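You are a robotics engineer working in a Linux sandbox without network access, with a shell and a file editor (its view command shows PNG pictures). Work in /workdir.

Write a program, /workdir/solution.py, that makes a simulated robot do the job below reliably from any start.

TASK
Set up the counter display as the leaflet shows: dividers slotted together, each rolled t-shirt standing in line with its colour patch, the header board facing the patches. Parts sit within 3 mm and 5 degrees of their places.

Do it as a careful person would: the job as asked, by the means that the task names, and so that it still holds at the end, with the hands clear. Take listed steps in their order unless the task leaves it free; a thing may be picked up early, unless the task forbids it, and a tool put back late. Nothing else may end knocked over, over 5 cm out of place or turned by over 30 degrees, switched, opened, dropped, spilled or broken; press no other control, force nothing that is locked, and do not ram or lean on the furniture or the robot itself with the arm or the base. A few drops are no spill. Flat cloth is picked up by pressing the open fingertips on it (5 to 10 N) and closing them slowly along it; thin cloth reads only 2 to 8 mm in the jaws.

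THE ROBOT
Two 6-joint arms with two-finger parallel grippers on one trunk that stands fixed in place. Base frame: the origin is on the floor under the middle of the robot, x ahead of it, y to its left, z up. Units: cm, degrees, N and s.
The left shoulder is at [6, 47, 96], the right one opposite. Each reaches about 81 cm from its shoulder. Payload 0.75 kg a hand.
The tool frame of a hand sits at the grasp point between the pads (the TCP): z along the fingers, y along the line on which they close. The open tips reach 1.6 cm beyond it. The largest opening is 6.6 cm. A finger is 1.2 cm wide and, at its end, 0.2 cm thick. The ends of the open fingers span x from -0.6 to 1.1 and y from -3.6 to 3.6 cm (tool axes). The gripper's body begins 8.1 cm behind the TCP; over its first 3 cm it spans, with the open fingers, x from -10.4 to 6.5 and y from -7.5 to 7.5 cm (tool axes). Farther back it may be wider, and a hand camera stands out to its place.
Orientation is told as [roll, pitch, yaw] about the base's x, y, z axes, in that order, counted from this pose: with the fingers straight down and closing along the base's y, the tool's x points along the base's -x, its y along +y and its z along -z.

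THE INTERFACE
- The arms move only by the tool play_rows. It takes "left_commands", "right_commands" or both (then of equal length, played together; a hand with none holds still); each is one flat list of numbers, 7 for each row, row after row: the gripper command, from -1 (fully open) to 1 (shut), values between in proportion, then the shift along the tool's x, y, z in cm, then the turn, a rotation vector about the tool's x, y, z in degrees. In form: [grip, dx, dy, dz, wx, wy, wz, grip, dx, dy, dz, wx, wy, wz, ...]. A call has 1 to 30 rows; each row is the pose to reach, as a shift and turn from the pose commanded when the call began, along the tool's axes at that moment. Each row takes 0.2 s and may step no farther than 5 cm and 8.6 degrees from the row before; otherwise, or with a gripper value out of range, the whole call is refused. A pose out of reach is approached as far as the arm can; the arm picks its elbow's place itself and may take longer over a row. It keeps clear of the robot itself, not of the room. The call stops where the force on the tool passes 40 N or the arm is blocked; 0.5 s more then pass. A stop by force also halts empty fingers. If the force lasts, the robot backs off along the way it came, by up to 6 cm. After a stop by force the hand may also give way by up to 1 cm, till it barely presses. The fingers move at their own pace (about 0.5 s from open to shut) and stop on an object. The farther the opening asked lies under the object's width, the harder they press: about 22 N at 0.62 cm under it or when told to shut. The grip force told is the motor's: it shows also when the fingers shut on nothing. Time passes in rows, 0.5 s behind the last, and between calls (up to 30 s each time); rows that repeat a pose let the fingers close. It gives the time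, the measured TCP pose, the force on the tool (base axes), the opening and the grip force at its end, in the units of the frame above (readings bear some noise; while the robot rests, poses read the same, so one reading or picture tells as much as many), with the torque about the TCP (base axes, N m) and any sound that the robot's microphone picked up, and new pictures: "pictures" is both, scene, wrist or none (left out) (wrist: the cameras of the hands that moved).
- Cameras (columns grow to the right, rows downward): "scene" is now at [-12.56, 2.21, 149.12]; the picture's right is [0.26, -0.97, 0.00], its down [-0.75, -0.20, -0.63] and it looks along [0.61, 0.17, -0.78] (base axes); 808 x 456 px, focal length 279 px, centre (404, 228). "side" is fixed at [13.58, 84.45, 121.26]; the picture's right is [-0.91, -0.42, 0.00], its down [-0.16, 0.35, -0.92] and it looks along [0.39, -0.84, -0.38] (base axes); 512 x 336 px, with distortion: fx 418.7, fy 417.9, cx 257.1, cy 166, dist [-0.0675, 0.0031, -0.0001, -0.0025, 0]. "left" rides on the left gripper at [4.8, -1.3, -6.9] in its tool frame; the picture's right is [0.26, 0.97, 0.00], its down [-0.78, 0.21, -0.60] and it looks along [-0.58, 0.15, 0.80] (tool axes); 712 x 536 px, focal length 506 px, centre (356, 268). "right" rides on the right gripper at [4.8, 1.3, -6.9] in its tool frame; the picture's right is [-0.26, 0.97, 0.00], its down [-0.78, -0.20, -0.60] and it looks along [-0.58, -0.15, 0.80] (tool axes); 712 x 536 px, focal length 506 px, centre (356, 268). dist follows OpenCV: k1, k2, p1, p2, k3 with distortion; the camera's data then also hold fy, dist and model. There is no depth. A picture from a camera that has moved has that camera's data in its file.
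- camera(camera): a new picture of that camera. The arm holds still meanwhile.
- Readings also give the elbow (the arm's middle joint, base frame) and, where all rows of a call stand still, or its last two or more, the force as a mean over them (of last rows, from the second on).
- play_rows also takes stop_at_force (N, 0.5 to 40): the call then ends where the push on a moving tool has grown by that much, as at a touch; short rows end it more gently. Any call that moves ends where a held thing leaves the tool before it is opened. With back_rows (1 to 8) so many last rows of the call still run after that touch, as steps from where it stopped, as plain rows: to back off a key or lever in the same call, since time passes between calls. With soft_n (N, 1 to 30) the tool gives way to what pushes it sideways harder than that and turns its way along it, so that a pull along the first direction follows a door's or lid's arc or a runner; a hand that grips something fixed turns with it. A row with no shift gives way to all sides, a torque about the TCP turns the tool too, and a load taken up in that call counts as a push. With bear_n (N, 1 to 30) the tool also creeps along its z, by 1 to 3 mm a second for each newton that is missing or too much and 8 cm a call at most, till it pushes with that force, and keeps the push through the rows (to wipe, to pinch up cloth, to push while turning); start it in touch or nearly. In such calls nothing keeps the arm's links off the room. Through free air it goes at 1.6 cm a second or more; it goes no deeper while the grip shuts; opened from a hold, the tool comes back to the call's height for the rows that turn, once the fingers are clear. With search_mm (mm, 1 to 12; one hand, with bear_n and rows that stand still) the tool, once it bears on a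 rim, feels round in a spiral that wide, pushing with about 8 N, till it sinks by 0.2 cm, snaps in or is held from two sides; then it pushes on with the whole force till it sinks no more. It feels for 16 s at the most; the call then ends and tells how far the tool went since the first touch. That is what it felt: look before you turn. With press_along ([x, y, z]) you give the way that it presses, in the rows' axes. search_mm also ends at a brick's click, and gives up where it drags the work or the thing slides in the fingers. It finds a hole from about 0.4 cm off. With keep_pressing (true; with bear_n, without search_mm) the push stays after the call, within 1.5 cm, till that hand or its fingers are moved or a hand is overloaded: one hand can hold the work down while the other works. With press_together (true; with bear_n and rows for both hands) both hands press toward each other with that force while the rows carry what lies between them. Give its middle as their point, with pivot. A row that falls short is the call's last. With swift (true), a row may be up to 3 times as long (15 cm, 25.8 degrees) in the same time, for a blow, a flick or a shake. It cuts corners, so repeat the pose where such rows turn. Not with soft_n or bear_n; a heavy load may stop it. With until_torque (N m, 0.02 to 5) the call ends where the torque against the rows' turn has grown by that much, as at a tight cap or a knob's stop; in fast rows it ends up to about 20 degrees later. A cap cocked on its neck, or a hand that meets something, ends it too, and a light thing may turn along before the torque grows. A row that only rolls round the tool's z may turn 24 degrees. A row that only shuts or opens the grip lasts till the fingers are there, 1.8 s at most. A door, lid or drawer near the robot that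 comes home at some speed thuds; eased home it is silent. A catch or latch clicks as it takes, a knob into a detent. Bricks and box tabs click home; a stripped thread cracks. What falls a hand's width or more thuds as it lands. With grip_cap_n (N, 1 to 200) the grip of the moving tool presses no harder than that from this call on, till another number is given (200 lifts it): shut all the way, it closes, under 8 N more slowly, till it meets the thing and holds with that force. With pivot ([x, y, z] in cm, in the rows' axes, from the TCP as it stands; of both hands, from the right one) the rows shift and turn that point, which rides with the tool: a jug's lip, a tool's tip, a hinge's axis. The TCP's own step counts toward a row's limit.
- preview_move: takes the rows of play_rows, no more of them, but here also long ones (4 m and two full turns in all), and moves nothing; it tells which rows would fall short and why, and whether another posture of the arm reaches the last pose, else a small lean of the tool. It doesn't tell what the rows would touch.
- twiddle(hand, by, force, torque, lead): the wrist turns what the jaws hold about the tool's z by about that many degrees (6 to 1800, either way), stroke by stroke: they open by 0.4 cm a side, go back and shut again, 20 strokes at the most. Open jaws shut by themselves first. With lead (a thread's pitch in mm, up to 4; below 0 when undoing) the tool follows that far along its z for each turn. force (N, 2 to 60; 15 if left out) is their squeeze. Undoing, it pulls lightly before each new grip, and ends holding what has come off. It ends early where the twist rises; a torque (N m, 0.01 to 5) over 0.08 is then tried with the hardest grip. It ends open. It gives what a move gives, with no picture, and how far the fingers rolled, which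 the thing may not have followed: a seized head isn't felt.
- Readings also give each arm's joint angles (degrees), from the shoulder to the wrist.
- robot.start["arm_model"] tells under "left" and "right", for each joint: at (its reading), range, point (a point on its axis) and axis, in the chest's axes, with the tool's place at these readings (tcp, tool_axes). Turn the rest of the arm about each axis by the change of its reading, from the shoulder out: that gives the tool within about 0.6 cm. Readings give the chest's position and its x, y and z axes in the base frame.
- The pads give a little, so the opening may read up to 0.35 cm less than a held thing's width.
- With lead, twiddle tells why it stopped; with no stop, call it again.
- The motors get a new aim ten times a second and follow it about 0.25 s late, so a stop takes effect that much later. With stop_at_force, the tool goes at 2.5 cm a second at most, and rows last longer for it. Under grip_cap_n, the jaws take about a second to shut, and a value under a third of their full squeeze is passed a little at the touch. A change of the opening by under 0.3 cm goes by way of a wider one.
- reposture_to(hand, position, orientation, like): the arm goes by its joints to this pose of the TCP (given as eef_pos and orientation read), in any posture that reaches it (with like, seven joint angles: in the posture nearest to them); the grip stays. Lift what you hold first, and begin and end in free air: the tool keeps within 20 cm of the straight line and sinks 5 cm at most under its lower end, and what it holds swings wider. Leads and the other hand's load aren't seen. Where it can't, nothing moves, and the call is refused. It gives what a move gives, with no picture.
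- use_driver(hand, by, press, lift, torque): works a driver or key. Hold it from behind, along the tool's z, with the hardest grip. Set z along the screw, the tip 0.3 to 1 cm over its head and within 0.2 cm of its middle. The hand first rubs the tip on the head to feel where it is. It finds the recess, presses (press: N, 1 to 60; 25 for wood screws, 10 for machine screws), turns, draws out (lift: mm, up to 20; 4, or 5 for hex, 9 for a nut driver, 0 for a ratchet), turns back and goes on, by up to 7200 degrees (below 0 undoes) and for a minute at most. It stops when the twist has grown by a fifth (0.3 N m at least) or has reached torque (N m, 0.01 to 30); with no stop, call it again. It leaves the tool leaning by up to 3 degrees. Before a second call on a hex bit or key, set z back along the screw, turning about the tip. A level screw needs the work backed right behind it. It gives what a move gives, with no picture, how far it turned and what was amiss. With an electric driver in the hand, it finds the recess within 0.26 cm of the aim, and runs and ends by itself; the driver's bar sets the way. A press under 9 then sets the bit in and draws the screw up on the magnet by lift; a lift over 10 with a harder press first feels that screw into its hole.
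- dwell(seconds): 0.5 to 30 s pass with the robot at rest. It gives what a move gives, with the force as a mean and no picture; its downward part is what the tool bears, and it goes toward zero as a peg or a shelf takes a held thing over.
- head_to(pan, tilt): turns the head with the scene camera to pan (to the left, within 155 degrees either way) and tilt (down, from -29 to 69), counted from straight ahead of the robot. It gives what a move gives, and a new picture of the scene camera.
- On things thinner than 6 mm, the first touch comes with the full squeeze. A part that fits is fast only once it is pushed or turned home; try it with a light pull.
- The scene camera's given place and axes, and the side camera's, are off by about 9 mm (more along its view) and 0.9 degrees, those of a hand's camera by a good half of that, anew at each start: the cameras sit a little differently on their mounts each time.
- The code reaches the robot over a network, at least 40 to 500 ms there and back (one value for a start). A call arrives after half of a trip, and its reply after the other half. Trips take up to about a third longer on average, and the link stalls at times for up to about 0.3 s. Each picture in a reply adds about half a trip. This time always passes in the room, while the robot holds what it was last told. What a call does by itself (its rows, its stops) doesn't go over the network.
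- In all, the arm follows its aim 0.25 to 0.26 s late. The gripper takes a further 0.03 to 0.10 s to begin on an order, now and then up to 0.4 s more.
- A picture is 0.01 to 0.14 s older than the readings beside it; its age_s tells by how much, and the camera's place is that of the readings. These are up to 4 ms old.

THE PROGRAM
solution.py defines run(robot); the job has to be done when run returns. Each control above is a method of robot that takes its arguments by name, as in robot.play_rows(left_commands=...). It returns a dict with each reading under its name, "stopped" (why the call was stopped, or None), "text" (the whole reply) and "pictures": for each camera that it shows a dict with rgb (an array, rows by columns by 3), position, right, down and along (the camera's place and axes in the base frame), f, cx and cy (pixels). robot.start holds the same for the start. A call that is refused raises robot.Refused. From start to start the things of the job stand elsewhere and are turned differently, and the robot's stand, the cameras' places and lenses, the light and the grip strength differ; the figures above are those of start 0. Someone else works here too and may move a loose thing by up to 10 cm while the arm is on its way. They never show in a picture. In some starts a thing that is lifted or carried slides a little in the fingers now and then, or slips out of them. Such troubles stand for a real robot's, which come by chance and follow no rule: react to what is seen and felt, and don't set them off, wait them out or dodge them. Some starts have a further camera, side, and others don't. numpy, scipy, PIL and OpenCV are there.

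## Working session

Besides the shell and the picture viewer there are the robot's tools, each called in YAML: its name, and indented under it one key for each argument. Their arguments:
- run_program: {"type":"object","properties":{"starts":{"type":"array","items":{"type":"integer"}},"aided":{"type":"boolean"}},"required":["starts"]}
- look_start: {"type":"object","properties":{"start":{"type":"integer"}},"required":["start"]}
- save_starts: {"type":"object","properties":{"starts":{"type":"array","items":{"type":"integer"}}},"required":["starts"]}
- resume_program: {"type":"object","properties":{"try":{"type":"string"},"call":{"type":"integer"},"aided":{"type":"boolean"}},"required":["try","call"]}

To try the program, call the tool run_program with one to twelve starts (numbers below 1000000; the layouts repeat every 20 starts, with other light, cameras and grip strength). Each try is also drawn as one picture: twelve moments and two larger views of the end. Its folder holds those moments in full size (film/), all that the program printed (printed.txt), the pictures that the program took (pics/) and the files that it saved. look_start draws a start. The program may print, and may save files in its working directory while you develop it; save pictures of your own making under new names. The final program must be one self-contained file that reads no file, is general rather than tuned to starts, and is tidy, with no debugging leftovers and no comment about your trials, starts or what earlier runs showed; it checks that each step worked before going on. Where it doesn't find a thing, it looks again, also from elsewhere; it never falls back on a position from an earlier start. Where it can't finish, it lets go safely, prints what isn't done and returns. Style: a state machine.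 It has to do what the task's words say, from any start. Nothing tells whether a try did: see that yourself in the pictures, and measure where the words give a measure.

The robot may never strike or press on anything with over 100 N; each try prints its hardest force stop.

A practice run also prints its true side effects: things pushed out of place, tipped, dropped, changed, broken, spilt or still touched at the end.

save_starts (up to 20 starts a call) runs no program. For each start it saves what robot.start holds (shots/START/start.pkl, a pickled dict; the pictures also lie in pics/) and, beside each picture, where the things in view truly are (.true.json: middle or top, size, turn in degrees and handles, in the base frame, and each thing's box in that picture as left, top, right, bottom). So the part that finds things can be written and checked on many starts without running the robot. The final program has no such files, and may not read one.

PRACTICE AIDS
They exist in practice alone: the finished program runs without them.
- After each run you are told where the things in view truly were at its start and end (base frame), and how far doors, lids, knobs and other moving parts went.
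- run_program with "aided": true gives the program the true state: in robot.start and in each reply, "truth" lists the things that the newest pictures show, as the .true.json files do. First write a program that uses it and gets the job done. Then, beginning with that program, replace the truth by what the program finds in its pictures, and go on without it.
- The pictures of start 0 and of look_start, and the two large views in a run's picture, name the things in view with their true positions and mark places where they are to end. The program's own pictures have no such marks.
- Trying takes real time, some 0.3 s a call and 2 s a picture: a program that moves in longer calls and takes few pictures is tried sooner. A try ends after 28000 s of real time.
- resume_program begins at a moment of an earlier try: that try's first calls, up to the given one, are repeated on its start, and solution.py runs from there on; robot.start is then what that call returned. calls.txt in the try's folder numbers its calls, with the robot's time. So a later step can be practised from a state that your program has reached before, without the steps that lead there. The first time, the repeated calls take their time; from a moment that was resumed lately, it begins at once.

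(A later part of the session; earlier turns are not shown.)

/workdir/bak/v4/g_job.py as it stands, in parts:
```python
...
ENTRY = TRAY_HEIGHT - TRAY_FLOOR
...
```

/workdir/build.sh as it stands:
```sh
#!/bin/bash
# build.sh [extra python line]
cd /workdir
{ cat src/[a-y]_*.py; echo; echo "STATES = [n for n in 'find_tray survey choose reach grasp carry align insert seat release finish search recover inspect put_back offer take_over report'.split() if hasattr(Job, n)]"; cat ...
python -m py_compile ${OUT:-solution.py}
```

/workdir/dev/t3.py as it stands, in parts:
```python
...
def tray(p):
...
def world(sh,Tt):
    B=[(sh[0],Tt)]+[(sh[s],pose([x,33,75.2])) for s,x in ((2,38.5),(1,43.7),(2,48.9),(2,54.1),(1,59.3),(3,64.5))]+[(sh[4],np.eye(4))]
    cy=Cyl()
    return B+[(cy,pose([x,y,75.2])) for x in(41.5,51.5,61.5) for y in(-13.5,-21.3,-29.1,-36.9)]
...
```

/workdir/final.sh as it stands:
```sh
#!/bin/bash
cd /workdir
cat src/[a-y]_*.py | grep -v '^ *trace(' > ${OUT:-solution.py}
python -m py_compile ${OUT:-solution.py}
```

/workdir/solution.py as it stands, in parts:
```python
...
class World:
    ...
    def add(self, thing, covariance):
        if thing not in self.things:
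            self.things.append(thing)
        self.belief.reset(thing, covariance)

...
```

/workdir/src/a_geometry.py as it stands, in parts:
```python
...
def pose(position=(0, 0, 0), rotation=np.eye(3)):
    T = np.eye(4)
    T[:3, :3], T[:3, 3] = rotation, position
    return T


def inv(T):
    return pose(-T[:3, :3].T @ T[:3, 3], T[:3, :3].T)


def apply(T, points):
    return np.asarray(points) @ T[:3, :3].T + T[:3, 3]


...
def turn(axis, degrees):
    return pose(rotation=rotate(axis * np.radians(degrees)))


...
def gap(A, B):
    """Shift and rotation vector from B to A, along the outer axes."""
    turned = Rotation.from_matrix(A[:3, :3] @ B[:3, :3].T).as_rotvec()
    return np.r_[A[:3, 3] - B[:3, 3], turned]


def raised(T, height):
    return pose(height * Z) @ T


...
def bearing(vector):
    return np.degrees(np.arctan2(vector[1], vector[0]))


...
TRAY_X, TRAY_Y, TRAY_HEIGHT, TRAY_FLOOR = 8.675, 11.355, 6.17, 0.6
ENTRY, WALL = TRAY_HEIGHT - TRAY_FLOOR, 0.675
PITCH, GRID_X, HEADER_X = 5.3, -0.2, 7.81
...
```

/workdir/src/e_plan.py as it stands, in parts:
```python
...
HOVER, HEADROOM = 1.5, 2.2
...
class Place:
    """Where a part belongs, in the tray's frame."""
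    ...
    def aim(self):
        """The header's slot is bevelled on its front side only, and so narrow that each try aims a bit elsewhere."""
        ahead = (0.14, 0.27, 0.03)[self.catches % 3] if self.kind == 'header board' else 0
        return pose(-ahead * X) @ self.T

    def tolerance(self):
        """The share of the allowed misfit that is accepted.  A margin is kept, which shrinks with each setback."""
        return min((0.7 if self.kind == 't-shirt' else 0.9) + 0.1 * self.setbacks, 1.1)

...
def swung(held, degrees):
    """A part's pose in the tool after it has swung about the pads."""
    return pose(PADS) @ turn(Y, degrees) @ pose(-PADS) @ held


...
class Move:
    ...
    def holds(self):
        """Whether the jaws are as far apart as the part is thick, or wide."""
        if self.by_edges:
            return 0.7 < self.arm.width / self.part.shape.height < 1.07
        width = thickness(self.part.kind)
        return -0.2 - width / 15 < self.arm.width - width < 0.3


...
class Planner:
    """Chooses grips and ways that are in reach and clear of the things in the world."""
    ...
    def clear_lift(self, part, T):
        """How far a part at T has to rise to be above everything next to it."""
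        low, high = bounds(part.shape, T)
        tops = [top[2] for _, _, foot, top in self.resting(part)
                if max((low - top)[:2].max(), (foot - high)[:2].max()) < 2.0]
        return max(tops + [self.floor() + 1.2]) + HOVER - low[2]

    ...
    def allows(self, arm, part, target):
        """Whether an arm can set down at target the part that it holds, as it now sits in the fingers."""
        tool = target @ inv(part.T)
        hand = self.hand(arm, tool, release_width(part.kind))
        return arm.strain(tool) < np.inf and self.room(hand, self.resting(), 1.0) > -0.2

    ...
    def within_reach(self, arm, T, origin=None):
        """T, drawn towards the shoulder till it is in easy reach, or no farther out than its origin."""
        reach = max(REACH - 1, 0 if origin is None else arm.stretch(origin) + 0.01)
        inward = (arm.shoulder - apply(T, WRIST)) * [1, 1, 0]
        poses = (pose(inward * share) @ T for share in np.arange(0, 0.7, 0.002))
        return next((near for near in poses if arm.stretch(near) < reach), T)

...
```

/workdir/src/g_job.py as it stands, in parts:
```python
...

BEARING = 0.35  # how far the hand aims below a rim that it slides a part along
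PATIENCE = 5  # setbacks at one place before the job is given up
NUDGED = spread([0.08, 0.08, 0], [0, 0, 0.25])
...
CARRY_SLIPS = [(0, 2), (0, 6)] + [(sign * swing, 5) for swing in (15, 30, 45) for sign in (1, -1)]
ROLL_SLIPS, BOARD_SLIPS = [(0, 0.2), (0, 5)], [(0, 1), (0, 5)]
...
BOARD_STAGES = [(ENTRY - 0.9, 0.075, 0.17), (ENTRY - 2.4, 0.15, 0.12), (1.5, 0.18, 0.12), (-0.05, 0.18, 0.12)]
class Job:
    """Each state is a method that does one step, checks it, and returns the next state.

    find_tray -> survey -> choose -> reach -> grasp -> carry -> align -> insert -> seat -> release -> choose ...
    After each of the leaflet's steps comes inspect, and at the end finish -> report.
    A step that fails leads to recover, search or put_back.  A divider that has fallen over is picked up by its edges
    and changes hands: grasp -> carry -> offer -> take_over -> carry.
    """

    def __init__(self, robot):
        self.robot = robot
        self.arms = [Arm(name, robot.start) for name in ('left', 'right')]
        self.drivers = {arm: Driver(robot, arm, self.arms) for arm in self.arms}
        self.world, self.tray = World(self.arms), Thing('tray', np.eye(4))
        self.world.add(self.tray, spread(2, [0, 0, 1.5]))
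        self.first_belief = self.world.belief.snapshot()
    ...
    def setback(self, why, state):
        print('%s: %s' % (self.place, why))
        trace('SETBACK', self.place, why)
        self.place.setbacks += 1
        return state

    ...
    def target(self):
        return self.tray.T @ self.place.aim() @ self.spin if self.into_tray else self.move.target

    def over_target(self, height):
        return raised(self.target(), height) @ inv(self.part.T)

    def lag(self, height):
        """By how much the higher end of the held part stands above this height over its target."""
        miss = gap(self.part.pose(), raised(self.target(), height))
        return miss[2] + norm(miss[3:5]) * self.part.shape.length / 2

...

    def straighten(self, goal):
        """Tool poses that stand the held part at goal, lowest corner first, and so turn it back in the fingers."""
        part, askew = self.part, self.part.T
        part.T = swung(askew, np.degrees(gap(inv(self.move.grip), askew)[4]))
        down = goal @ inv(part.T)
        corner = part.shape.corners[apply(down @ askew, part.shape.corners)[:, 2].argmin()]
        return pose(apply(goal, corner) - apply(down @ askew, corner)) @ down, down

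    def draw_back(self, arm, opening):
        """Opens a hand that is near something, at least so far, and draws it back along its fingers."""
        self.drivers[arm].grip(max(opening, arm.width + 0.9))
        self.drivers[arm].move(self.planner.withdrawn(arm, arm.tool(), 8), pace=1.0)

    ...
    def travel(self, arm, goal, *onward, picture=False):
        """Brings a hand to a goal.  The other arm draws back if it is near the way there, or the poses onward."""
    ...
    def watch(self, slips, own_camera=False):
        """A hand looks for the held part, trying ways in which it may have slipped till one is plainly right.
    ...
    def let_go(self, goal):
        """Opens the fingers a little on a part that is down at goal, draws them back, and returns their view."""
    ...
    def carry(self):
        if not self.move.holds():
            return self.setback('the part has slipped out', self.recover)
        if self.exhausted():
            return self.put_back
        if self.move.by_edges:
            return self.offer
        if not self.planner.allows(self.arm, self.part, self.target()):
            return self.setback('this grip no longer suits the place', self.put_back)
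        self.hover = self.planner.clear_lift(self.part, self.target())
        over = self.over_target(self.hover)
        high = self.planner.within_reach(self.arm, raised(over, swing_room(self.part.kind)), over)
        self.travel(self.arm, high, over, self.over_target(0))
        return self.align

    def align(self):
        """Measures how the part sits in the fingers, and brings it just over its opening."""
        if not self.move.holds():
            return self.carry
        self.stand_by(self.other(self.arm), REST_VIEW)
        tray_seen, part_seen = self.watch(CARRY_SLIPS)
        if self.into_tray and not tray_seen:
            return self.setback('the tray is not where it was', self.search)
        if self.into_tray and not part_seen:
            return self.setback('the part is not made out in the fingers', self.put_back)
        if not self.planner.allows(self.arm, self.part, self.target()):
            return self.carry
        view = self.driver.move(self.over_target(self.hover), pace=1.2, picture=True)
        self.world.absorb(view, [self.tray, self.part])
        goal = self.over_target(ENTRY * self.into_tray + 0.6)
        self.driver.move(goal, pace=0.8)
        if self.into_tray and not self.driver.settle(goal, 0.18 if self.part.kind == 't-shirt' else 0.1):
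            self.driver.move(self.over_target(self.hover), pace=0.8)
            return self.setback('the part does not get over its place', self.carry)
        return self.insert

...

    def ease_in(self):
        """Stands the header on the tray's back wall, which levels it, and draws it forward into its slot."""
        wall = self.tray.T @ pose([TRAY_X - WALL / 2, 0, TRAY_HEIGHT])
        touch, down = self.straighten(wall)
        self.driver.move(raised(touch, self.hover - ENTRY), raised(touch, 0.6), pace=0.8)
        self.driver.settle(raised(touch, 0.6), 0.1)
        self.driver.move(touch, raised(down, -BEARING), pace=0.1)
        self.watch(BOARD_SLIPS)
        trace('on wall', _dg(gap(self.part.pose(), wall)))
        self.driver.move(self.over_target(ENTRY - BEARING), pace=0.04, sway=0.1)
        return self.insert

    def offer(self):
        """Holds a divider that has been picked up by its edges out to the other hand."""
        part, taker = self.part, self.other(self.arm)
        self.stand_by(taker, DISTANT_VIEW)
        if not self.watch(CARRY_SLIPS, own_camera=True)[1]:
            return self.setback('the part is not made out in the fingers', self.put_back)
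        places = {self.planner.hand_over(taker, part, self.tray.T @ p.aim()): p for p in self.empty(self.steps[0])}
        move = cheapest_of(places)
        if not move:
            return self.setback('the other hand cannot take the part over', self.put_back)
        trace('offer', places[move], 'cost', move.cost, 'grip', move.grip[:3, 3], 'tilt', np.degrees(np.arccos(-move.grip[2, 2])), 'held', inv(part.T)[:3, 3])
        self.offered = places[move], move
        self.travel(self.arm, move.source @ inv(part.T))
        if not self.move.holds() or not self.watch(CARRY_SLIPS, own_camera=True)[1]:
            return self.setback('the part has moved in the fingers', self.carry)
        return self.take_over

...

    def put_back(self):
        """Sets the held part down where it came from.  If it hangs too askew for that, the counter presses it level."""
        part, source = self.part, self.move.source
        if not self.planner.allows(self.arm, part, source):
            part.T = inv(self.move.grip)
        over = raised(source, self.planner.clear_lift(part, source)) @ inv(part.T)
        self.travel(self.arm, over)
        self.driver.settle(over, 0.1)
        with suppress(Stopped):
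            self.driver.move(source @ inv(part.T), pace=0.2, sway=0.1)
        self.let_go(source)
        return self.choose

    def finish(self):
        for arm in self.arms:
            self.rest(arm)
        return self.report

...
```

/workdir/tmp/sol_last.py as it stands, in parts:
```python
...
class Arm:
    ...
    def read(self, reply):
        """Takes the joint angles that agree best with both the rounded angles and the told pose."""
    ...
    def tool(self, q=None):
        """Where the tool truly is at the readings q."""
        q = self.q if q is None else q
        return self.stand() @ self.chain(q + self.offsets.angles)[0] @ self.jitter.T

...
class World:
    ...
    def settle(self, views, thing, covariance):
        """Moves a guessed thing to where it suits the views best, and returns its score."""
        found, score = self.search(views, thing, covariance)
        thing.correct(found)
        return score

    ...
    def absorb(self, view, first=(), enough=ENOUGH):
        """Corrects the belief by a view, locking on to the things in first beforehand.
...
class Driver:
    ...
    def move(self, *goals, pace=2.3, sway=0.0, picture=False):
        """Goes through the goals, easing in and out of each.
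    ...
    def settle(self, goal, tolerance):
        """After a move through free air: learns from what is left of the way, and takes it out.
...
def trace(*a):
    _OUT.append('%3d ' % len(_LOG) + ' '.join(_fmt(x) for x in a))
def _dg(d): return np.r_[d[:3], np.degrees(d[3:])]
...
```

```bash
cd /workdir && python - <<'E'
import re
p='src/g_job.py'; s=open(p).read()
a=s.index("    def straighten(self, goal):"); b=s.index("    def draw_back(")
s=s[:a]+'''    def straighten(self, goal, lift, bearing=0.0):
        """Stands the held part at goal from above, lowest corner first, and so turns it back in the fingers."""
        part, driver = self.part, self.driver
        level = swung(part.T, np.degrees(gap(inv(self.move.grip), part.T)[4]))
        down = goal @ inv(level)
        corner = part.shape.corners[apply(down @ part.T, part.shape.corners)[:, 2].argmin()]
        touch = pose(apply(goal, corner) - apply(down @ part.T, corner)) @ down
        over = self.planner.within_reach(self.arm, raised(touch, lift), raised(down, lift))
        touch = self.planner.within_reach(self.arm, touch, down)
        self.travel(self.arm, over)
        driver.move(raised(touch, 0.6), pace=0.5)
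        driver.settle(raised(touch, 0.6), 0.1)
        part.T = level
        with suppress(Stopped):
            driver.move(touch, raised(down, -bearing), pace=0.1)

'''.replace('bearing=0.0','press=0.0').replace('-bearing','-press')+s[b:]
s=s.replace('''        if not self.planner.allows(self.arm, self.part, self.target()):
            return self.setback('this grip no longer suits the place', self.put_back)
''','''        if not self.planner.allows(self.arm, self.part, self.target()):
            if self.part.kind == 'header board':
                return self.ease_in
            return self.setback('this grip no longer suits the place', self.put_back)
''')
s=s.replace('''        self.world.absorb(view, [self.tray, self.part])
        goal = self.over_target(ENTRY * self.into_tray + 0.6)
''','''        self.world.absorb(view, [self.tray, self.part])
        if self.part.kind == 'header board' and self.place.catches:
            return self.ease_in
        goal = self.over_target(ENTRY * self.into_tray + 0.6)
''')
a=s.index("    def ease_in(self):"); b=s.index("    def offer(self):")
s=s[:a]+'''    def ease_in(self):
        """Stands the header on the tray's back wall, which levels it, and draws it forward into its slot."""
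        wall = self.tray.T @ pose([TRAY_X - WALL / 2, self.place.aim()[1, 3], TRAY_HEIGHT])
        self.straighten(wall, self.planner.clear_lift(self.part, wall), BEARING)
        if not self.move.holds():
            return self.carry
        self.watch(CARRY_SLIPS)
        trace('on wall', _dg(gap(self.part.pose(), wall)))
        if not self.planner.allows(self.arm, self.part, self.target()):
            self.driver.move(raised(self.arm.tool(), HOVER), pace=0.5)
            return self.setback('this grip no longer suits the place', self.put_back)
        self.hover = self.planner.clear_lift(self.part, self.target())
        self.driver.move(self.over_target(ENTRY - BEARING), pace=0.04, sway=0.1)
        return self.insert

'''+s[b:]
a=s.index("    def put_back(self):"); b=s.index("    def finish(self):")
s=s[:a]+'''    def put_back(self):
        """Sets the held part down where it came from."""
        part, source = self.part, self.move.source
        lift = self.planner.clear_lift(part, source)
        if self.planner.allows(self.arm, part, source):
            over = raised(source, lift) @ inv(part.T)
            self.travel(self.arm, over)
            self.driver.settle(over, 0.1)
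            with suppress(Stopped):
                self.driver.move(source @ inv(part.T), pace=0.2, sway=0.1)
        else:
            self.straighten(source, lift)
        self.let_go(source)
        return self.choose

'''+s[b:]
s=s.replace('''    A step that fails leads to recover, search or put_back.  A divider that has fallen over is picked up by its edges
    and changes hands: grasp -> carry -> offer -> take_over -> carry.
''','''    A step that fails leads to recover, search or put_back, and a header that has caught or swung to ease_in.
    A divider that has fallen over is picked up by its edges and changes hands: carry -> offer -> take_over -> carry.
''')
open(p,'w').write(s)
p='src/e_plan.py'; s=open(p).read()
a=s.index('''        """The header's slot is bevelled'''); b=s.index("    def tolerance(self):")
s=s[:a]+'''        """The header's slot is bevelled on its front side only, and so tight that later tries aim a bit aside."""
        aside = (0, 0, -0.2, 0.2)[self.catches % 4]
        return pose([-0.14, aside, 0]) @ self.T if self.kind == 'header board' else self.T

'''+s[b:]
open(p,'w').write(s)
E
sed -i 's/inspect put_back offer/inspect put_back ease_in offer/' build.sh
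cat > tmp/exp2.py <<'E'
RESUME = [('018_start81', 427), ('018_start82', 482)]
SAVE_AT = ()
_aim = Place.aim
def _bad(self):
    if self.kind != 'header board': return _aim(self)
    err = (0, 0.25, 1.0) if self.catches == 0 else (0.15, 0.1, 0.5)
    return pose([HEADER_X + err[0], err[1], 0]) @ turn(Z, err[2]) @ pose([-HEADER_X, 0, 0]) @ _aim(self)
_carry = Job.carry
def _c(self):
    Place.aim = _bad
    return _carry(self)
Job.carry = _c
E
./build.sh "$(cat tmp/exp2.py)"; ls runs/018_start81/st | tail -4; sed -n '/^427 /,$p' runs/018_start81/trace.txt | head -8
```

```text
417.pkl
427.pkl
434.pkl
449.pkl
427 check t-shirt [45.66 6.41 75.47] 0.88 367
427 check header board [64.32 32.60 74.86] 0.81 522
427 check t-shirt [50.96 1.08 75.47] 0.91 292
427 check t-shirt [50.95 -4.14 75.46] 0.91 285
427 check t-shirt [45.56 -4.22 75.47] 0.90 356
427 check t-shirt [56.17 -4.32 75.42] 0.87 230
427 check t-shirt [50.97 11.65 75.46] 0.86 282
427 check t-shirt [45.48 11.73 75.47] 0.89 285
```

resume_program:
  try: "018_start81"
  call: 427

```text
start 81: the program ran to its end; ended at 1858 s after 72 calls; force stops 0; side effects: none; picture: runs/028_start81/film.png
truly, at the start (base frame, cm): long divider middle [43.7, 33.0, 78.0], turned -90.0 degrees; long divider middle [59.3, 33.0, 78.0], turned -90.0 degrees; short divider middle [38.5, 33.0, 78.0], turned -90.0 degrees; short divider middle [48.9, 33.0, 78.0], turned -90.0 degrees; short divider middle [54.1, 33.0, 78.0], turned -90.0 degrees; header board middle [64.5, 33.0, 83.4], turned -90.0 degrees; rolled pink t-shirt middle [61.5, -29.1, 79.7], turned -115.0 degrees; rolled pink t-shirt middle [61.5, -13.5, 79.7], turned -90.0 degrees; rolled pink t-shirt middle [61.5, -21.3, 79.7], turned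 -65.0 degrees; rolled yellow t-shirt middle [61.5, -36.9, 79.7], turned -40.0 degrees; rolled yellow t-shirt middle [41.5, -13.5, 79.7], turned -140.0 degrees; rolled yellow t-shirt middle [51.5, -29.1, 79.7], turned -115.0 degrees; rolled green t-shirt middle [41.5, -36.9, 79.7], turned -90.0 degrees; rolled green t-shirt middle [41.5, -29.1, 79.7], turned -65.0 degrees; rolled green t-shirt middle [51.5, -36.9, 79.7], turned -40.0 degrees; rolled blue t-shirt middle [41.5, -21.3, 79.7], turned -140.0 degrees
truly, at the end (base frame, cm): long divider middle [53.8, 4.2, 78.6], turned -90.0 degrees; long divider middle [48.5, 4.1, 78.6], turned -90.0 degrees; short divider middle [51.2, -1.1, 78.6], turned 0.0 degrees; short divider middle [51.1, 9.4, 78.6], turned 0.0 degrees; short divider middle [51.2, 4.1, 78.6], turned 0.0 degrees; header board middle [59.2, 4.2, 84.0], turned -90.0 degrees; rolled pink t-shirt middle [56.5, 12.0, 80.3], turned -68.0 degrees; rolled pink t-shirt middle [45.7, 12.1, 80.3], turned -110.0 degrees; rolled pink t-shirt middle [51.2, 12.0, 80.3], turned -15.0 degrees; rolled yellow t-shirt middle [51.3, 6.7, 80.3], turned -51.0 degrees; rolled yellow t-shirt middle [56.5, 6.7, 80.3], turned -160.0 degrees; rolled yellow t-shirt middle [45.9, 6.8, 80.3], turned -135.0 degrees; rolled green t-shirt middle [46.0, 1.4, 80.3], turned 10.0 degrees; rolled green t-shirt middle [51.3, 1.5, 80.3], turned -105.0 degrees; rolled green t-shirt middle [56.5, 1.5, 80.3], turned -70.0 degrees; rolled blue t-shirt middle [45.9, -3.9, 80.3], turned -70.0 degrees
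/workdir/runs/018_start81/st/427.pkl
header board at (7.8, 0.0) in the tray: the part catches on its way in
header board at (7.8, 0.0) in the tray: the part catches on its way in
header board at (7.8, 0.0) in the tray: the part catches on its way in
calls 499 done 18 cpu 34
```

```bash
cd /workdir && grep -v " look\|check" runs/028_start81/trace.txt | grep -v "^... end" | cut -c1-200
```

```text
427 == plan left he [64.32 32.60 74.86] -> [58.75 3.67 75.45] cost 8.22 tilt 60 grip [-0.00 4.80 14.66] yaw [-90.44 -90.23] str [59.30 57.14] q 63 35 60 93; 55 50 64 64;
429   settle [-0.06 0.19 0.04 0.10 -0.33 -0.22] [-0.18 -0.18 0.23 -0.13 0.13 -0.53] [1.00 1.00 -1.00 1.00 -1.00 1.00]
430   settle [-0.22 0.01 -0.14 0.03 0.34 -0.33] [-0.02 -0.18 0.62 -0.13 0.23 -0.26] [-1.00 -1.00 1.00 -1.00 1.00 -1.00]
431   settle [0.02 0.06 0.39 0.05 -0.17 -0.31] [-0.04 0.11 -0.99 -0.07 0.66 0.43] [-0.43 -1.00 1.00 -1.00 1.00 -1.00]
432   settle [-0.04 0.00 -0.55 -0.07 0.13 0.14] [-0.02 0.10 0.90 0.04 -0.54 -0.69] [-0.98 1.00 -1.00 -1.00 1.00 1.00]
433   settle [-0.16 0.01 0.10 0.00 0.14 -0.39] [-0.02 -0.16 0.13 -0.08 0.43 -0.06] [-0.60 1.00 1.00 0.89 -1.00 -1.00]
436 carry -> align t=1636 w 0.20
439   settle [-0.01 -0.07 -0.04 -0.22 0.16 -0.19] [0.00 0.28 -0.33 0.23 0.25 -0.00] [0.76 1.00 1.00 1.00 -1.00 -1.00]
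441 down 4.67 lag 1.07 part [0.34 -0.14 0.90 -0.81 -0.44 0.34] tray [51.05 3.69 74.85] -0.23 w 0.20
442 SETBACK header board at (7.8, 0.0) in the tray the part catches on its way in
443 carry -> align t=1661 w 0.20
447   settle [-0.02 0.06 0.04 0.05 0.10 0.17] [-0.03 -0.30 0.48 -0.00 -0.15 0.01] [-1.00 1.00 1.00 1.00 -1.00 -1.00]
449 on wall [0.24 0.27 0.14 0.99 -0.40 0.40]
450 ease_in -> insert t=1686 w 0.20
452 down 4.67 lag 0.98 part [0.39 -0.05 0.85 -0.01 -0.71 0.44] tray [51.04 3.71 74.85] -0.26 w 0.20
453 SETBACK header board at (7.8, 0.0) in the tray the part catches on its way in
454 carry -> align t=1701 w 0.20
458   settle [-0.07 -0.03 -0.08 0.04 0.09 -0.05] [0.05 -0.09 0.30 0.03 -0.06 -0.09] [-1.00 1.00 1.00 1.00 -1.00 -1.00]
460 on wall [0.05 0.01 -0.01 0.22 -0.24 0.29]
461 ease_in -> insert t=1724 w 0.20
463 down 4.67 lag 0.99 part [0.21 0.02 0.86 -0.06 -0.68 0.03] tray [51.03 3.70 74.85] -0.25 w 0.20
464 SETBACK header board at (7.8, 0.0) in the tray the part catches on its way in
465 carry -> align t=1739 w 0.20
469   settle [-0.04 -0.01 -0.26 0.09 0.07 -0.11] [0.02 0.10 0.25 0.03 -0.06 -0.27] [-1.00 1.00 1.00 1.00 -1.00 -1.00]
470   settle [-0.11 -0.00 0.10 0.01 0.05 -0.33] [0.01 -0.02 -0.17 -0.03 0.40 0.05] [0.60 1.00 1.00 0.83 -1.00 -1.00]
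471   settle [-0.01 -0.06 0.47 -0.32 -0.16 -0.25] [-0.00 0.02 -0.74 0.12 0.47 0.27] [0.14 -0.38 -1.00 -0.80 1.00 1.00]
472   settle [0.10 -0.02 0.02 -0.12 -0.39 0.11] [-0.00 -0.01 0.04 0.10 -0.32 -0.35] [-0.11 0.38 -1.00 1.00 1.00 1.00]
474 on wall [-0.01 -0.12 -0.06 0.04 -0.07 -0.05]
475 ease_in -> insert t=1768 w 0.20
477 down 4.67 lag 0.26 part [0.05 -0.07 0.14 0.16 -0.58 -0.32] tray [51.00 3.71 74.85] -0.22 w 0.20
479 down 3.17 lag 0.32 part [0.17 -0.13 0.23 -0.22 -0.43 -0.00] tray [50.99 3.72 74.85] -0.19 w 0.20
481 down 1.50 lag 0.17 part [0.12 -0.16 0.06 -0.33 -0.52 -0.18] tray [50.99 3.72 74.85] -0.16 w 0.20
483 down -0.05 lag 0.38 part [0.23 -0.14 0.22 -0.32 -0.79 -0.16] tray [50.99 3.73 74.85] -0.13 w 0.20
483 seat [0.23 -0.14 0.00] 0.33
485 seat [0.22 -0.14 0.00] 0.21
485 seat [0.22 -0.14 0.00] 0.21
485 seat [0.22 -0.14 0.00] 0.21
489 placed header board [True True] [0.26 0.56] [0.08 -0.25 -0.06 -0.03 -0.03 -0.56]
489 choose -> inspect t=1803 w 6.60
493 STAND BY right 58 moved
499 inspected [[0.06 0.27]]
499 inspect -> finish t=1858 w 6.60
499 finish -> report t=1858 w 6.60
499 report -> None t=1858 w 6.60
```

```bash
cd /workdir && python - <<'E'
p='src/g_job.py'; s=open(p).read()
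s=s.replace('''BEARING = 0.35  # how far the hand aims below a rim that it slides a part along
''','''BEARING, DRAG = 0.35, 0.3  # how far the hand aims below a rim that it slides a board along, and ahead of the board
''')
s=s.replace('''        self.driver.move(self.over_target(ENTRY - BEARING), pace=0.04, sway=0.1)
''','''        self.driver.move(pose(-DRAG * wall[:3, 0]) @ self.over_target(ENTRY - BEARING), pace=0.04, sway=0.1)
''')
open(p,'w').write(s)
E
cat > tmp/exp3.py <<'E'
RESUME = [('018_start81', 427), ('018_start82', 482)]
SAVE_AT = ()
def _ends(job):
    T = inv(job.tray.T) @ job.part.pose()
    return apply(T, [(0, 10.79, 0), (0, -10.79, 0)]) - [HEADER_X, 0, TRAY_HEIGHT] - [[0, 10.79, 0], [0, -10.79, 0]]
def _trial(job, err):
    E = pose([HEADER_X + err[0], err[1], 0]) @ turn(Z, err[2]) @ pose([-HEADER_X, 0, 0])
    job.place.aim = lambda: E @ pose(-0.14 * X) @ job.place.T
    swing = lambda: np.degrees(gap(inv(job.move.grip), job.part.T)[4])
    s0 = swing()
    job.ease_in()
    height, pace, sway = BOARD_STAGES[0]
    job.driver.move(job.over_target(height), pace=pace, sway=sway); job.watch(BOARD_SLIPS); lag = job.lag(height)
    trace('EXP', err, 'IN ' if lag < 0.7 else 'CAUGHT', 'lag', lag, _ends(job), 'swing', s0, swing(), 'tray', job.tray.T[:2, 3], bearing(job.tray.T[:3, 0]))
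    job.driver.move(raised(job.arm.tool(), max(lag, 0) + 1.2), raised(job.arm.tool(), job.hover - height), pace=0.4); job.watch(BOARD_SLIPS)
def _exp(job):
    job.driver.move(job.over_target(job.hover), pace=0.8)
    for err in ERRS: _trial(job, err)
Job.insert = _exp
ERRS = [(0,0,0), (.15,.1,.5), (.15,-.1,.5), (.3,0,0), (-.2,0,0), (0,0,-.8), (0,0,.8), (-.3,.1,.4), (.2,0,-.5)]
E
./build.sh "$(cat tmp/exp3.py)"
```

```text
(no output)
```

resume_program:
  try: "018_start81"
  call: 427

```text
start 81: the program ran to its end; ended at 1967 s after 110 calls; force stops 0; side effects: dt header is still touched; picture: runs/029_start81/film.png
truly, at the start (base frame, cm): long divider middle [43.7, 33.0, 78.0], turned -90.0 degrees; long divider middle [59.3, 33.0, 78.0], turned -90.0 degrees; short divider middle [38.5, 33.0, 78.0], turned -90.0 degrees; short divider middle [48.9, 33.0, 78.0], turned -90.0 degrees; short divider middle [54.1, 33.0, 78.0], turned -90.0 degrees; header board middle [64.5, 33.0, 83.4], turned -90.0 degrees; rolled pink t-shirt middle [61.5, -29.1, 79.7], turned -115.0 degrees; rolled pink t-shirt middle [61.5, -13.5, 79.7], turned -90.0 degrees; rolled pink t-shirt middle [61.5, -21.3, 79.7], turned -65.0 degrees; rolled yellow t-shirt middle [61.5, -36.9, 79.7], turned -40.0 degrees; rolled yellow t-shirt middle [41.5, -13.5, 79.7], turned -140.0 degrees; rolled yellow t-shirt middle [51.5, -29.1, 79.7], turned -115.0 degrees; rolled green t-shirt middle [41.5, -36.9, 79.7], turned -90.0 degrees; rolled green t-shirt middle [41.5, -29.1, 79.7], turned -65.0 degrees; rolled green t-shirt middle [51.5, -36.9, 79.7], turned -40.0 degrees; rolled blue t-shirt middle [41.5, -21.3, 79.7], turned -140.0 degrees
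truly, at the end (base frame, cm): long divider middle [53.8, 4.2, 78.6], turned -90.0 degrees; long divider middle [48.5, 4.1, 78.6], turned -90.0 degrees; short divider middle [51.1, -1.1, 78.6], turned 0.0 degrees; short divider middle [51.2, 9.5, 78.6], turned 1.0 degrees; short divider middle [51.1, 4.1, 78.6], turned 0.0 degrees; header board middle [59.3, 4.0, 94.8], turned -90.0 degrees; rolled pink t-shirt middle [56.5, 12.0, 80.3], turned -68.0 degrees; rolled pink t-shirt middle [45.7, 12.1, 80.3], turned -110.0 degrees; rolled pink t-shirt middle [51.2, 12.0, 80.3], turned -15.0 degrees; rolled yellow t-shirt middle [51.3, 6.7, 80.3], turned -51.0 degrees; rolled yellow t-shirt middle [56.5, 6.7, 80.3], turned -160.0 degrees; rolled yellow t-shirt middle [45.9, 6.7, 80.3], turned -135.0 degrees; rolled green t-shirt middle [46.0, 1.4, 80.3], turned 10.0 degrees; rolled green t-shirt middle [51.3, 1.4, 80.3], turned -105.0 degrees; rolled green t-shirt middle [56.5, 1.5, 80.3], turned -70.0 degrees; rolled blue t-shirt middle [45.9, -3.9, 80.3], turned -70.0 degrees
/workdir/runs/018_start81/st/427.pkl
calls 537 done 17 cpu 33
```

```bash
cd /workdir && grep "EXP\|on wall\|Error\|STOP" runs/029_start81/trace.txt | cut -c1-200
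```

```text
442 on wall [0.25 -0.00 -0.05 0.04 -0.21 0.42]
446 EXP [0 0 0] IN  lag -0.21 [[-0.01 0.13 -1.13] [0.05 0.13 -1.23]] swing -0.01 -0.68 tray [51.02 3.70] -0.21
454 on wall [0.21 -0.09 -0.05 0.03 0.05 0.45]
458 EXP [0.15 0.10 0.50] IN  lag -0.04 [[0.02 0.14 -0.95] [0.19 0.14 -1.04]] swing -0.35 -0.89 tray [51.02 3.72] -0.20
464 on wall [0.21 0.04 -0.06 0.06 -0.13 0.20]
468 EXP [0.15 -0.10 0.50] IN  lag 0.23 [[0.07 -0.16 -0.74] [0.32 -0.16 -0.68]] swing -0.67 -0.77 tray [51.00 3.72] -0.15
474 on wall [0.19 -0.05 -0.06 -0.11 -0.25 0.34]
477 EXP [0.30 0 0] IN  lag -0.14 [[0.21 0.18 -1.05] [0.25 0.18 -1.19]] swing -0.54 -0.51 tray [50.99 3.73] -0.16
483 on wall [0.20 -0.19 -0.08 0.03 -0.11 0.54]
487 EXP [-0.20 0 0] IN  lag 0.45 [[0.02 -0.11 -0.68] [0.13 -0.11 -0.59]] swing -0.42 -0.59 tray [50.98 3.73] -0.14
495 on wall [0.26 -0.03 -0.07 0.04 -0.38 0.29]
499 EXP [0 0 -0.80] IN  lag -0.02 [[0.22 0.12 -0.98] [0.15 0.12 -0.96]] swing -0.41 -1.09 tray [50.98 3.73] -0.15
509 on wall [0.27 -0.02 0.02 0.58 -0.37 0.33]
513 EXP [0 0 0.80] IN  lag 0.54 [[-0.10 -0.14 -0.53] [0.14 -0.14 -0.43]] swing -1.18 -1.14 tray [50.96 3.73] -0.13
521 on wall [0.20 -0.05 -0.04 0.22 -0.29 0.12]
525 EXP [-0.30 0.10 0.40] IN  lag 0.69 [[-0.06 0.04 -0.42] [0.11 0.04 -0.41]] swing -0.94 -1.06 tray [50.94 3.73] -0.11
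531 on wall [0.31 0.18 0.08 0.95 -0.44 0.21]
535 EXP [0.20 0 -0.50] IN  lag 0.32 [[0.26 0.02 -0.71] [0.11 0.02 -0.58]] swing -0.99 -1.45 tray [50.95 3.72] -0.12
```

```bash
cd /workdir && sed -i 's/wall = self.tray.T @ pose(\[TRAY_X - WALL \/ 2, /wall = self.tray.T @ pose([TRAY_X - 0.75 * WALL, /' src/g_job.py && grep -n "0.75 \* WALL" src/g_job.py
cat > tmp/exp4.py <<'E'
RESUME = [('018_start81', 427), ('018_start82', 482)]
SAVE_AT = ()
_aim = Place.aim
BOARD_STAGES[0] = (ENTRY - 1.3, 0.075, 0.17)
def _bad(self):
    if self.kind != 'header board' or self.catches: return _aim(self)
    return pose([HEADER_X, 0.35, 0]) @ turn(Z, 0.8) @ pose([-HEADER_X, 0, 0]) @ _aim(self)
_carry = Job.carry
_N = []
def _c(self):
    Place.aim = _bad
    trace('swing', np.degrees(gap(inv(self.move.grip), self.part.T)[4]), 'allows', self.planner.allows(self.arm, self.part, self.target()))
    if self.place.catches and not _N:
        _N.append(1); keep = Planner.allows; Planner.allows = lambda *a: False
        try: nx = self.put_back()
        finally: Planner.allows = keep
        self.place.catches = 0; Place.aim = _aim
        return nx
    return _carry(self)
Job.carry = _c
E
./build.sh "$(cat tmp/exp4.py)"
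```

```text
424:        wall = self.tray.T @ pose([TRAY_X - 0.75 * WALL, self.place.aim()[1, 3], TRAY_HEIGHT])
```

resume_program:
  try: "018_start81"
  call: 427

```text
start 81: the program ran to its end; ended at 1883 s after 80 calls; force stops 0; side effects: none; picture: runs/030_start81/film.png
truly, at the start (base frame, cm): long divider middle [43.7, 33.0, 78.0], turned -90.0 degrees; long divider middle [59.3, 33.0, 78.0], turned -90.0 degrees; short divider middle [38.5, 33.0, 78.0], turned -90.0 degrees; short divider middle [48.9, 33.0, 78.0], turned -90.0 degrees; short divider middle [54.1, 33.0, 78.0], turned -90.0 degrees; header board middle [64.5, 33.0, 83.4], turned -90.0 degrees; rolled pink t-shirt middle [61.5, -29.1, 79.7], turned -115.0 degrees; rolled pink t-shirt middle [61.5, -13.5, 79.7], turned -90.0 degrees; rolled pink t-shirt middle [61.5, -21.3, 79.7], turned -65.0 degrees; rolled yellow t-shirt middle [61.5, -36.9, 79.7], turned -40.0 degrees; rolled yellow t-shirt middle [41.5, -13.5, 79.7], turned -140.0 degrees; rolled yellow t-shirt middle [51.5, -29.1, 79.7], turned -115.0 degrees; rolled green t-shirt middle [41.5, -36.9, 79.7], turned -90.0 degrees; rolled green t-shirt middle [41.5, -29.1, 79.7], turned -65.0 degrees; rolled green t-shirt middle [51.5, -36.9, 79.7], turned -40.0 degrees; rolled blue t-shirt middle [41.5, -21.3, 79.7], turned -140.0 degrees
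truly, at the end (base frame, cm): long divider middle [53.7, 4.3, 78.6], turned -89.0 degrees; long divider middle [48.4, 4.2, 78.6], turned -89.0 degrees; short divider middle [51.1, -1.1, 78.6], turned 1.0 degrees; short divider middle [51.0, 9.5, 78.6], turned 1.0 degrees; short divider middle [51.0, 4.2, 78.6], turned 1.0 degrees; header board middle [59.1, 4.2, 84.0], turned -89.0 degrees; rolled pink t-shirt middle [56.4, 12.1, 80.3], turned -68.0 degrees; rolled pink t-shirt middle [45.6, 12.1, 80.3], turned -110.0 degrees; rolled pink t-shirt middle [51.0, 12.1, 80.3], turned -15.0 degrees; rolled yellow t-shirt middle [51.2, 6.8, 80.3], turned -50.0 degrees; rolled yellow t-shirt middle [56.3, 6.8, 80.3], turned -159.0 degrees; rolled yellow t-shirt middle [45.8, 6.8, 80.3], turned -135.0 degrees; rolled green t-shirt middle [45.9, 1.5, 80.3], turned 10.0 degrees; rolled green t-shirt middle [51.2, 1.5, 80.3], turned -105.0 degrees; rolled green t-shirt middle [56.5, 1.6, 80.3], turned -70.0 degrees; rolled blue t-shirt middle [45.9, -3.9, 80.3], turned -70.0 degrees
/workdir/runs/018_start81/st/427.pkl
header board at (7.8, 0.0) in the tray: the part catches on its way in
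header board at (7.8, 0.0) in the tray: the part catches on its way in
calls 507 done 18 cpu 36
```

```bash
cd /workdir && grep -v " look\|check" runs/030_start81/trace.txt | grep -v "^... end" | cut -c1-200
```

```text
427 == plan left he [64.32 32.60 74.86] -> [58.75 3.67 75.45] cost 8.22 tilt 60 grip [-0.00 4.80 14.66] yaw [-90.44 -90.23] str [59.30 57.14] q 63 35 60 93; 55 50 64 64;
429   settle [-0.11 0.17 -0.09 0.19 -0.07 -0.26] [-0.14 -0.10 0.26 -0.26 0.19 -0.40] [1.00 1.00 -1.00 1.00 -1.00 1.00]
430   settle [-0.16 -0.03 -0.21 -0.04 0.16 -0.29] [0.01 -0.04 0.53 -0.04 0.08 -0.41] [-1.00 -1.00 1.00 -1.00 1.00 -1.00]
431   settle [0.05 0.03 0.09 0.08 -0.04 0.12] [-0.01 -0.03 -0.16 -0.05 -0.02 0.18] [0.31 -1.00 1.00 -1.00 1.00 -1.00]
433 swing 0.00 allows True
434 carry -> align t=1632 w 0.20
437   settle [-0.02 -0.02 -0.06 -0.05 0.19 -0.05] [-0.00 0.12 -0.09 0.07 0.12 0.09] [-0.82 1.00 1.00 1.00 -1.00 -1.00]
440 down 4.27 lag 1.37 part [0.08 0.87 0.38 5.20 -0.84 -0.04] tray [51.07 3.70 74.85] -0.21 w 0.20
442 SETBACK header board at (7.8, 0.0) in the tray the part catches on its way in
442 swing -5.77 allows True
444   settle [-0.15 -0.19 -0.44 0.14 0.18 -0.48] [0.21 0.20 0.37 -0.21 0.01 -0.48] [1.00 1.00 1.00 1.00 -1.00 -1.00]
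445   settle [-0.09 -0.32 -0.34 0.40 0.25 -0.40] [0.38 0.24 -0.06 -0.42 -0.01 0.03] [1.00 1.00 1.00 -1.00 0.33 -1.00]
446   settle [-0.16 -0.42 -0.22 0.28 0.21 -0.70] [0.46 0.23 -0.19 -0.33 0.25 0.02] [1.00 1.00 -1.00 -1.00 -0.37 0.87]
447   settle [-0.21 -0.49 -0.11 0.26 -0.05 -0.68] [0.51 -0.34 0.74 -0.30 -0.13 -0.48] [1.00 1.00 -1.00 -1.00 1.00 0.48]
448   settle [-0.13 -0.28 -0.19 -0.13 0.21 -0.59] [0.26 0.36 -0.27 0.06 0.36 -0.07] [1.00 -1.00 1.00 -1.00 -1.00 -1.00]
453 put_back -> choose t=1690 w 6.60
453 == plan left he [64.58 33.55 74.90] -> [58.74 3.67 75.45] cost 8.07 tilt 60 grip [-0.00 4.80 14.66] yaw [-89.56 -90.21] str [59.21 57.11] q 63 35 60 93; 55 50 64 64;
455   settle [0.17 0.77 0.15 0.02 -0.01 0.86] [-0.76 -0.07 -0.16 0.01 0.03 0.24] [1.00 1.00 1.00 1.00 -1.00 -1.00]
456   settle [0.00 0.05 0.15 0.01 -0.30 -0.20] [-0.04 -0.06 -0.19 -0.02 0.19 -0.17] [-1.00 -1.00 -1.00 0.13 0.63 1.00]
458 swing -0.02 allows True
459 carry -> align t=1714 w 0.20
462   settle [0.09 0.22 0.22 -0.37 0.23 0.41] [-0.27 -0.37 0.49 0.44 -0.11 0.00] [0.39 1.00 1.00 1.00 -1.00 -1.00]
463   settle [0.09 -0.03 0.56 -0.26 -0.47 -0.17] [-0.04 -0.06 -0.82 -0.05 0.36 0.21] [-1.00 -1.00 1.00 1.00 -1.00 0.02]
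464   settle [0.05 -0.14 0.57 -0.79 -0.38 -0.14] [-0.02 -0.07 -0.51 0.64 0.17 -0.20] [-1.00 -1.00 -1.00 -1.00 1.00 1.00]
465   settle [-0.06 -0.02 0.22 -0.14 0.26 -0.10] [-0.01 -0.03 -0.29 0.05 0.37 0.40] [-0.39 -1.00 -1.00 1.00 1.00 -1.00]
467 down 4.27 lag 0.39 part [0.07 -0.23 0.21 0.25 -0.95 -0.58] tray [51.04 3.72 74.85] -0.18 w 0.20
469 down 3.17 lag 0.49 part [0.23 -0.22 0.28 -0.70 -0.84 -0.41] tray [51.02 3.73 74.85] -0.14 w 0.20
471 down 1.50 lag 0.57 part [0.24 -0.22 0.35 0.03 -1.16 -0.51] tray [51.02 3.74 74.85] -0.12 w 0.20
473 down -0.05 lag 0.71 part [0.31 -0.23 0.50 -0.35 -1.04 -0.50] tray [51.01 3.74 74.85] -0.07 w 0.20
475 SETBACK header board at (7.8, 0.0) in the tray the part catches on its way in
475 swing 0.78 allows True
476 carry -> align t=1766 w 0.20
480   settle [0.21 0.42 -0.12 0.10 0.26 0.48] [-0.42 -0.10 0.37 -0.01 -0.05 0.05] [1.00 1.00 1.00 1.00 -1.00 -1.00]
481   settle [-0.09 -0.03 0.18 -0.18 0.19 -0.18] [-0.00 -0.05 -0.14 0.15 0.33 0.17] [-1.00 -1.00 1.00 -0.13 -1.00 1.00]
483 on wall [-0.17 -0.89 0.03 -3.11 0.18 -0.21]
485 ease_in -> insert t=1799 w 0.20
487 down 4.27 lag 0.04 part [0.26 0.07 -0.04 -0.36 -0.26 0.19] tray [50.92 3.80 74.85] 0.27 w 0.20
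489 down 3.17 lag -0.02 part [0.20 0.14 -0.17 0.19 -0.77 -0.15] tray [50.90 3.81 74.85] 0.26 w 0.20
491 down 1.50 lag -0.08 part [0.21 0.13 -0.12 0.16 -0.17 -0.02] tray [50.90 3.81 74.85] 0.26 w 0.20
493 down -0.05 lag 0.27 part [0.29 0.06 0.10 0.05 -0.86 -0.07] tray [50.88 3.82 74.85] 0.31 w 0.20
493 seat [0.29 0.06 0.00] 0.22
493 seat [0.29 0.06 0.00] 0.22
493 seat [0.29 0.06 0.00] 0.22
493 seat [0.29 0.06 0.00] 0.22
497 placed header board [True True] [0.27 0.68] [0.37 -0.02 -0.05 0.10 -0.66 0.16]
497 choose -> inspect t=1828 w 6.60
501 STAND BY right 58 moved
507 inspected [[0.08 0.05]]
507 inspect -> finish t=1883 w 6.60
507 finish -> report t=1883 w 6.60
507 report -> None t=1883 w 6.60
```

```bash
cd /workdir && sed -i 's/TRAY_X - 0.75 \* WALL/TRAY_X - 0.6 * WALL/' src/g_job.py && ./final.sh && awk 'length>120' solution.py; python -m pyflakes solution.py 2>&1 | head; grep -n "trace\|debug\|start[0-9]" solution.py; python - <<'E'
import ast,re
s=open('/workdir/solution.py').read(); t=ast.parse(s)
names=set()
for n in ast.walk(t):
    if isinstance(n,(ast.FunctionDef,ast.ClassDef)): names.add(n.name)
for n in t.body:
    if isinstance(n,ast.Assign):
        for x in ast.walk(n.targets[0]):
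            if isinstance(x,ast.Name): names.add(x.id)
print([n for n in names if len(re.findall(r'\b'+n+r'\b',s))<2])
E
mkdir -p bak/v11 && cp src/*.py bak/v11/ && cp solution.py bak/final_v11.py; diff bak/final_v10.py solution.py; wc -l solution.py
```

```text
python3.13: No module named pyflakes
736:        if np.trace(self.rater(views, thing)[1] @ covariance) < 2.5 ** 2:
['__str__']
94c94
< ENTRY = TRAY_HEIGHT - TRAY_FLOOR
---
> ENTRY, WALL = TRAY_HEIGHT - TRAY_FLOOR, 0.675
132a133,138
>     def printed(self, x, ys, zs):
>         """A rectangle that is printed on the front face, at x."""
>         frame = [(x - 0.01, ys[i], zs[j]) for i, j in ((0, 0), (1, 0), (1, 1), (0, 1), (0, 0))]
>         for a, b in zip(frame, frame[1:]):
>             self.edge(a, b, -X)
> 
204a211,216
> def header_shape():
>     shape = board_shape(21.58, 16.45, top_corner=0.67)
>     shape.printed(-BOARD / 2, (-9.97, 9.97), (9.5, 15.65))
>     return shape
> 
> 
207c219
<     top, inner_x, inner_y, pad_y = TRAY_HEIGHT, 8.0, 10.87, 10.45
---
>     top, inner_x, inner_y, pad_y = TRAY_HEIGHT, TRAY_X - WALL, 10.87, 10.45
226,230c238,240
<     prints = [(-10.63, 10.63, 1.78, 4.81)] + [(y - 2, y + 2, *PATCH_Z) for y in COLUMNS]
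<     for y0, y1, z0, z1 in prints:
<         frame = [(-TRAY_X - 0.01, y, z) for y, z in ((y0, z0), (y1, z0), (y1, z1), (y0, z1), (y0, z0))]
<         for a, b in zip(frame, frame[1:]):
<             shape.edge(a, b, -X)
---
>     shape.printed(-TRAY_X, (-10.63, 10.63), (1.78, 4.81))
>     for y in COLUMNS:
>         shape.printed(-TRAY_X, (y - 2, y + 2), PATCH_Z)
281c291
<     'header board': board_shape(21.58, 16.5, top_corner=0.67),
---
>     'header board': header_shape(),
1083,1085c1093,1095
<         """The header's slot is bevelled on its front side only, and so narrow that each try aims a bit elsewhere."""
<         ahead = (0.14, 0.27, 0.03)[self.catches % 3] if self.kind == 'header board' else 0
<         return pose(-ahead * X) @ self.T
---
>         """The header's slot is bevelled on its front side only, and so tight that later tries aim a bit aside."""
>         aside = (0, 0, -0.2, 0.2)[self.catches % 4]
>         return pose([-0.14, aside, 0]) @ self.T if self.kind == 'header board' else self.T
1139a1150,1154
> def swung(held, degrees):
>     """A part's pose in the tool after it has swung about the pads."""
>     return pose(PADS) @ turn(Y, degrees) @ pose(-PADS) @ held
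> 
> 
1589a1605
> BEARING, DRAG = 0.35, 0.3  # how far the hand aims below a rim that it slides a board along, and ahead of the board
1605,1606c1621,1622
<     A step that fails leads to recover, search or put_back.  A divider that has fallen over is picked up by its edges
<     and changes hands: grasp -> carry -> offer -> take_over -> carry.
---
>     A step that fails leads to recover, search or put_back, and a header that has caught or swung to ease_in.
>     A divider that has fallen over is picked up by its edges and changes hands: carry -> offer -> take_over -> carry.
1682a1699,1714
>     def straighten(self, goal, lift, press=0.0):
>         """Stands the held part at goal from above, lowest corner first, and so turns it back in the fingers."""
>         part, driver = self.part, self.driver
>         level = swung(part.T, np.degrees(gap(inv(self.move.grip), part.T)[4]))
>         down = goal @ inv(level)
>         corner = part.shape.corners[apply(down @ part.T, part.shape.corners)[:, 2].argmin()]
>         touch = pose(apply(goal, corner) - apply(down @ part.T, corner)) @ down
>         over = self.planner.within_reach(self.arm, raised(touch, lift), raised(down, lift))
>         touch = self.planner.within_reach(self.arm, touch, down)
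>         self.travel(self.arm, over)
>         driver.move(raised(touch, 0.6), pace=0.5)
>         driver.settle(raised(touch, 0.6), 0.1)
>         part.T = level
>         with suppress(Stopped):
>             driver.move(touch, raised(down, -press), pace=0.1)
> 
1752c1784
<             part.T = pose(PADS) @ turn(Y, swing) @ pose(-PADS) @ part.T
---
>             part.T = swung(part.T, swing)
1895a1928,1929
>             if self.part.kind == 'header board':
>                 return self.ease_in
1916a1951,1952
>         if self.part.kind == 'header board' and self.place.catches:
>             return self.ease_in
1972a2009,2022
>     def ease_in(self):
>         """Stands the header on the tray's back wall, which levels it, and draws it forward into its slot."""
>         wall = self.tray.T @ pose([TRAY_X - 0.6 * WALL, self.place.aim()[1, 3], TRAY_HEIGHT])
>         self.straighten(wall, self.planner.clear_lift(self.part, wall), BEARING)
>         if not self.move.holds():
>             return self.carry
>         self.watch(CARRY_SLIPS)
>         if not self.planner.allows(self.arm, self.part, self.target()):
>             self.driver.move(raised(self.arm.tool(), HOVER), pace=0.5)
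>             return self.setback('this grip no longer suits the place', self.put_back)
>         self.hover = self.planner.clear_lift(self.part, self.target())
>         self.driver.move(pose(-DRAG * wall[:3, 0]) @ self.over_target(ENTRY - BEARING), pace=0.04, sway=0.1)
>         return self.insert
> 
2039c2089
<         """Sets the held part down where it came from.  If it hangs too askew for that, the counter presses it level."""
---
>         """Sets the held part down where it came from."""
2041,2047c2091,2099
<         if not self.planner.allows(self.arm, part, source):
<             part.T = inv(self.move.grip)
<         over = raised(source, self.planner.clear_lift(part, source)) @ inv(part.T)
<         self.travel(self.arm, over)
<         self.driver.settle(over, 0.1)
<         with suppress(Stopped):
<             self.driver.move(source @ inv(part.T), pace=0.2, sway=0.1)
---
>         lift = self.planner.clear_lift(part, source)
>         if self.planner.allows(self.arm, part, source):
>             over = raised(source, lift) @ inv(part.T)
>             self.travel(self.arm, over)
>             self.driver.settle(over, 0.1)
>             with suppress(Stopped):
>                 self.driver.move(source @ inv(part.T), pace=0.2, sway=0.1)
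>         else:
>             self.straighten(source, lift)
2115 solution.py
```

```bash
cd /workdir && ls -t tmp/*.py | head -30; grep -l "log.pkl" tmp/*.py *.py 2>/dev/null; sed -n '/def detect/,/^    def [a-z]*(/p' src/f_scout.py | head -60; nproc
```

```text
tmp/exp4.py
tmp/exp3.py
tmp/exp2.py
tmp/exp1.py
tmp/hfit2.py
tmp/sol_last.py
tmp/band2.py
tmp/band.py
tmp/hfit.py
tmp/measure.py
tmp/res2.py
tmp/final.py
tmp/plans.py
tmp/drop3.py
tmp/res.py
tmp/kinfall.py
tmp/right.py
tmp/slips2.py
tmp/regr.py
tmp/cells2.py
tmp/p4.py
tmp/cells.py
tmp/p3.py
tmp/e2.py
tmp/swingtest.py
tmp/e1.py
tmp/p2.py
tmp/p1.py
tmp/d52.py
tmp/droptest2.py
tmp/lib0.py
tmp/p1.py
tmp/slips.py
tmp/slips2.py
tmp/sol_last.py
tmp/texts.py
    def detect(self, views, upsets):
        """Adds the missing parts that these views show, standing or also upset; each one found tells what it hides."""
        world, known = self.world, 0
        while len(world.things) > known:
            known = len(world.things)
            searches = product(sorted({kind for kind, _ in self.missing()}), sorted({False, upsets}))
            for part in ranked([c for kind, upset in searches for c in self.candidates(views, kind, upset)]):
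                if part.kind == 't-shirt':
                    part.column = self.column_of(views, part)
                elif part.kind == 'header board' and not self.shows_print(views, part):
                    part.T = part.T @ turn(Z, 180)
                if (part.kind, part.column) in self.missing() and self.vacant(views, part, upsets, 0.1):
                    share, count = world.support(views, part)
                    trace('found', part.kind, part.T[:3, 3], bearing(part.T[:3, 0]), part.T[:3, 2], share, count, part.column)
                    stray = 2 * STRAY if part.kind == 't-shirt' else STRAY
                    if share > 0.72 and count > 60 and self.planner.on_ground(part.T[:3, 3], stray):
                        part.put(part.T, tray=self.tray if self.planner.over_tray(part.T) else None)
                        world.add(part, 0.2 * fallen(part.kind) if self.planner.upset(part) else standing(part.kind))

    def locate_tray(self, views, floors, doubt):
        """Puts the tray, with what it holds, where these views show it.  Returns whether they do."""
        world, things = self.world, self.world.things
        world.things = [t for t in things if t is not self.tray and not t.tray]
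        walls = -TRAY_X, TRAY_X
        trays = [tray for floor in floors
                 for tray in world.straight_guesses(views, 'tray', floor, walls, on_counter)[:6 // len(floors)]]
        trays = ranked([(world.settle(views, tray, doubt), tray) for tray in trays])
        trays = [tray for tray in trays if world.support(views, tray)[0] > 0.65]
        world.things = things
        if trays:
            self.tray.T = trays[0].T
        return bool(trays)
2
```

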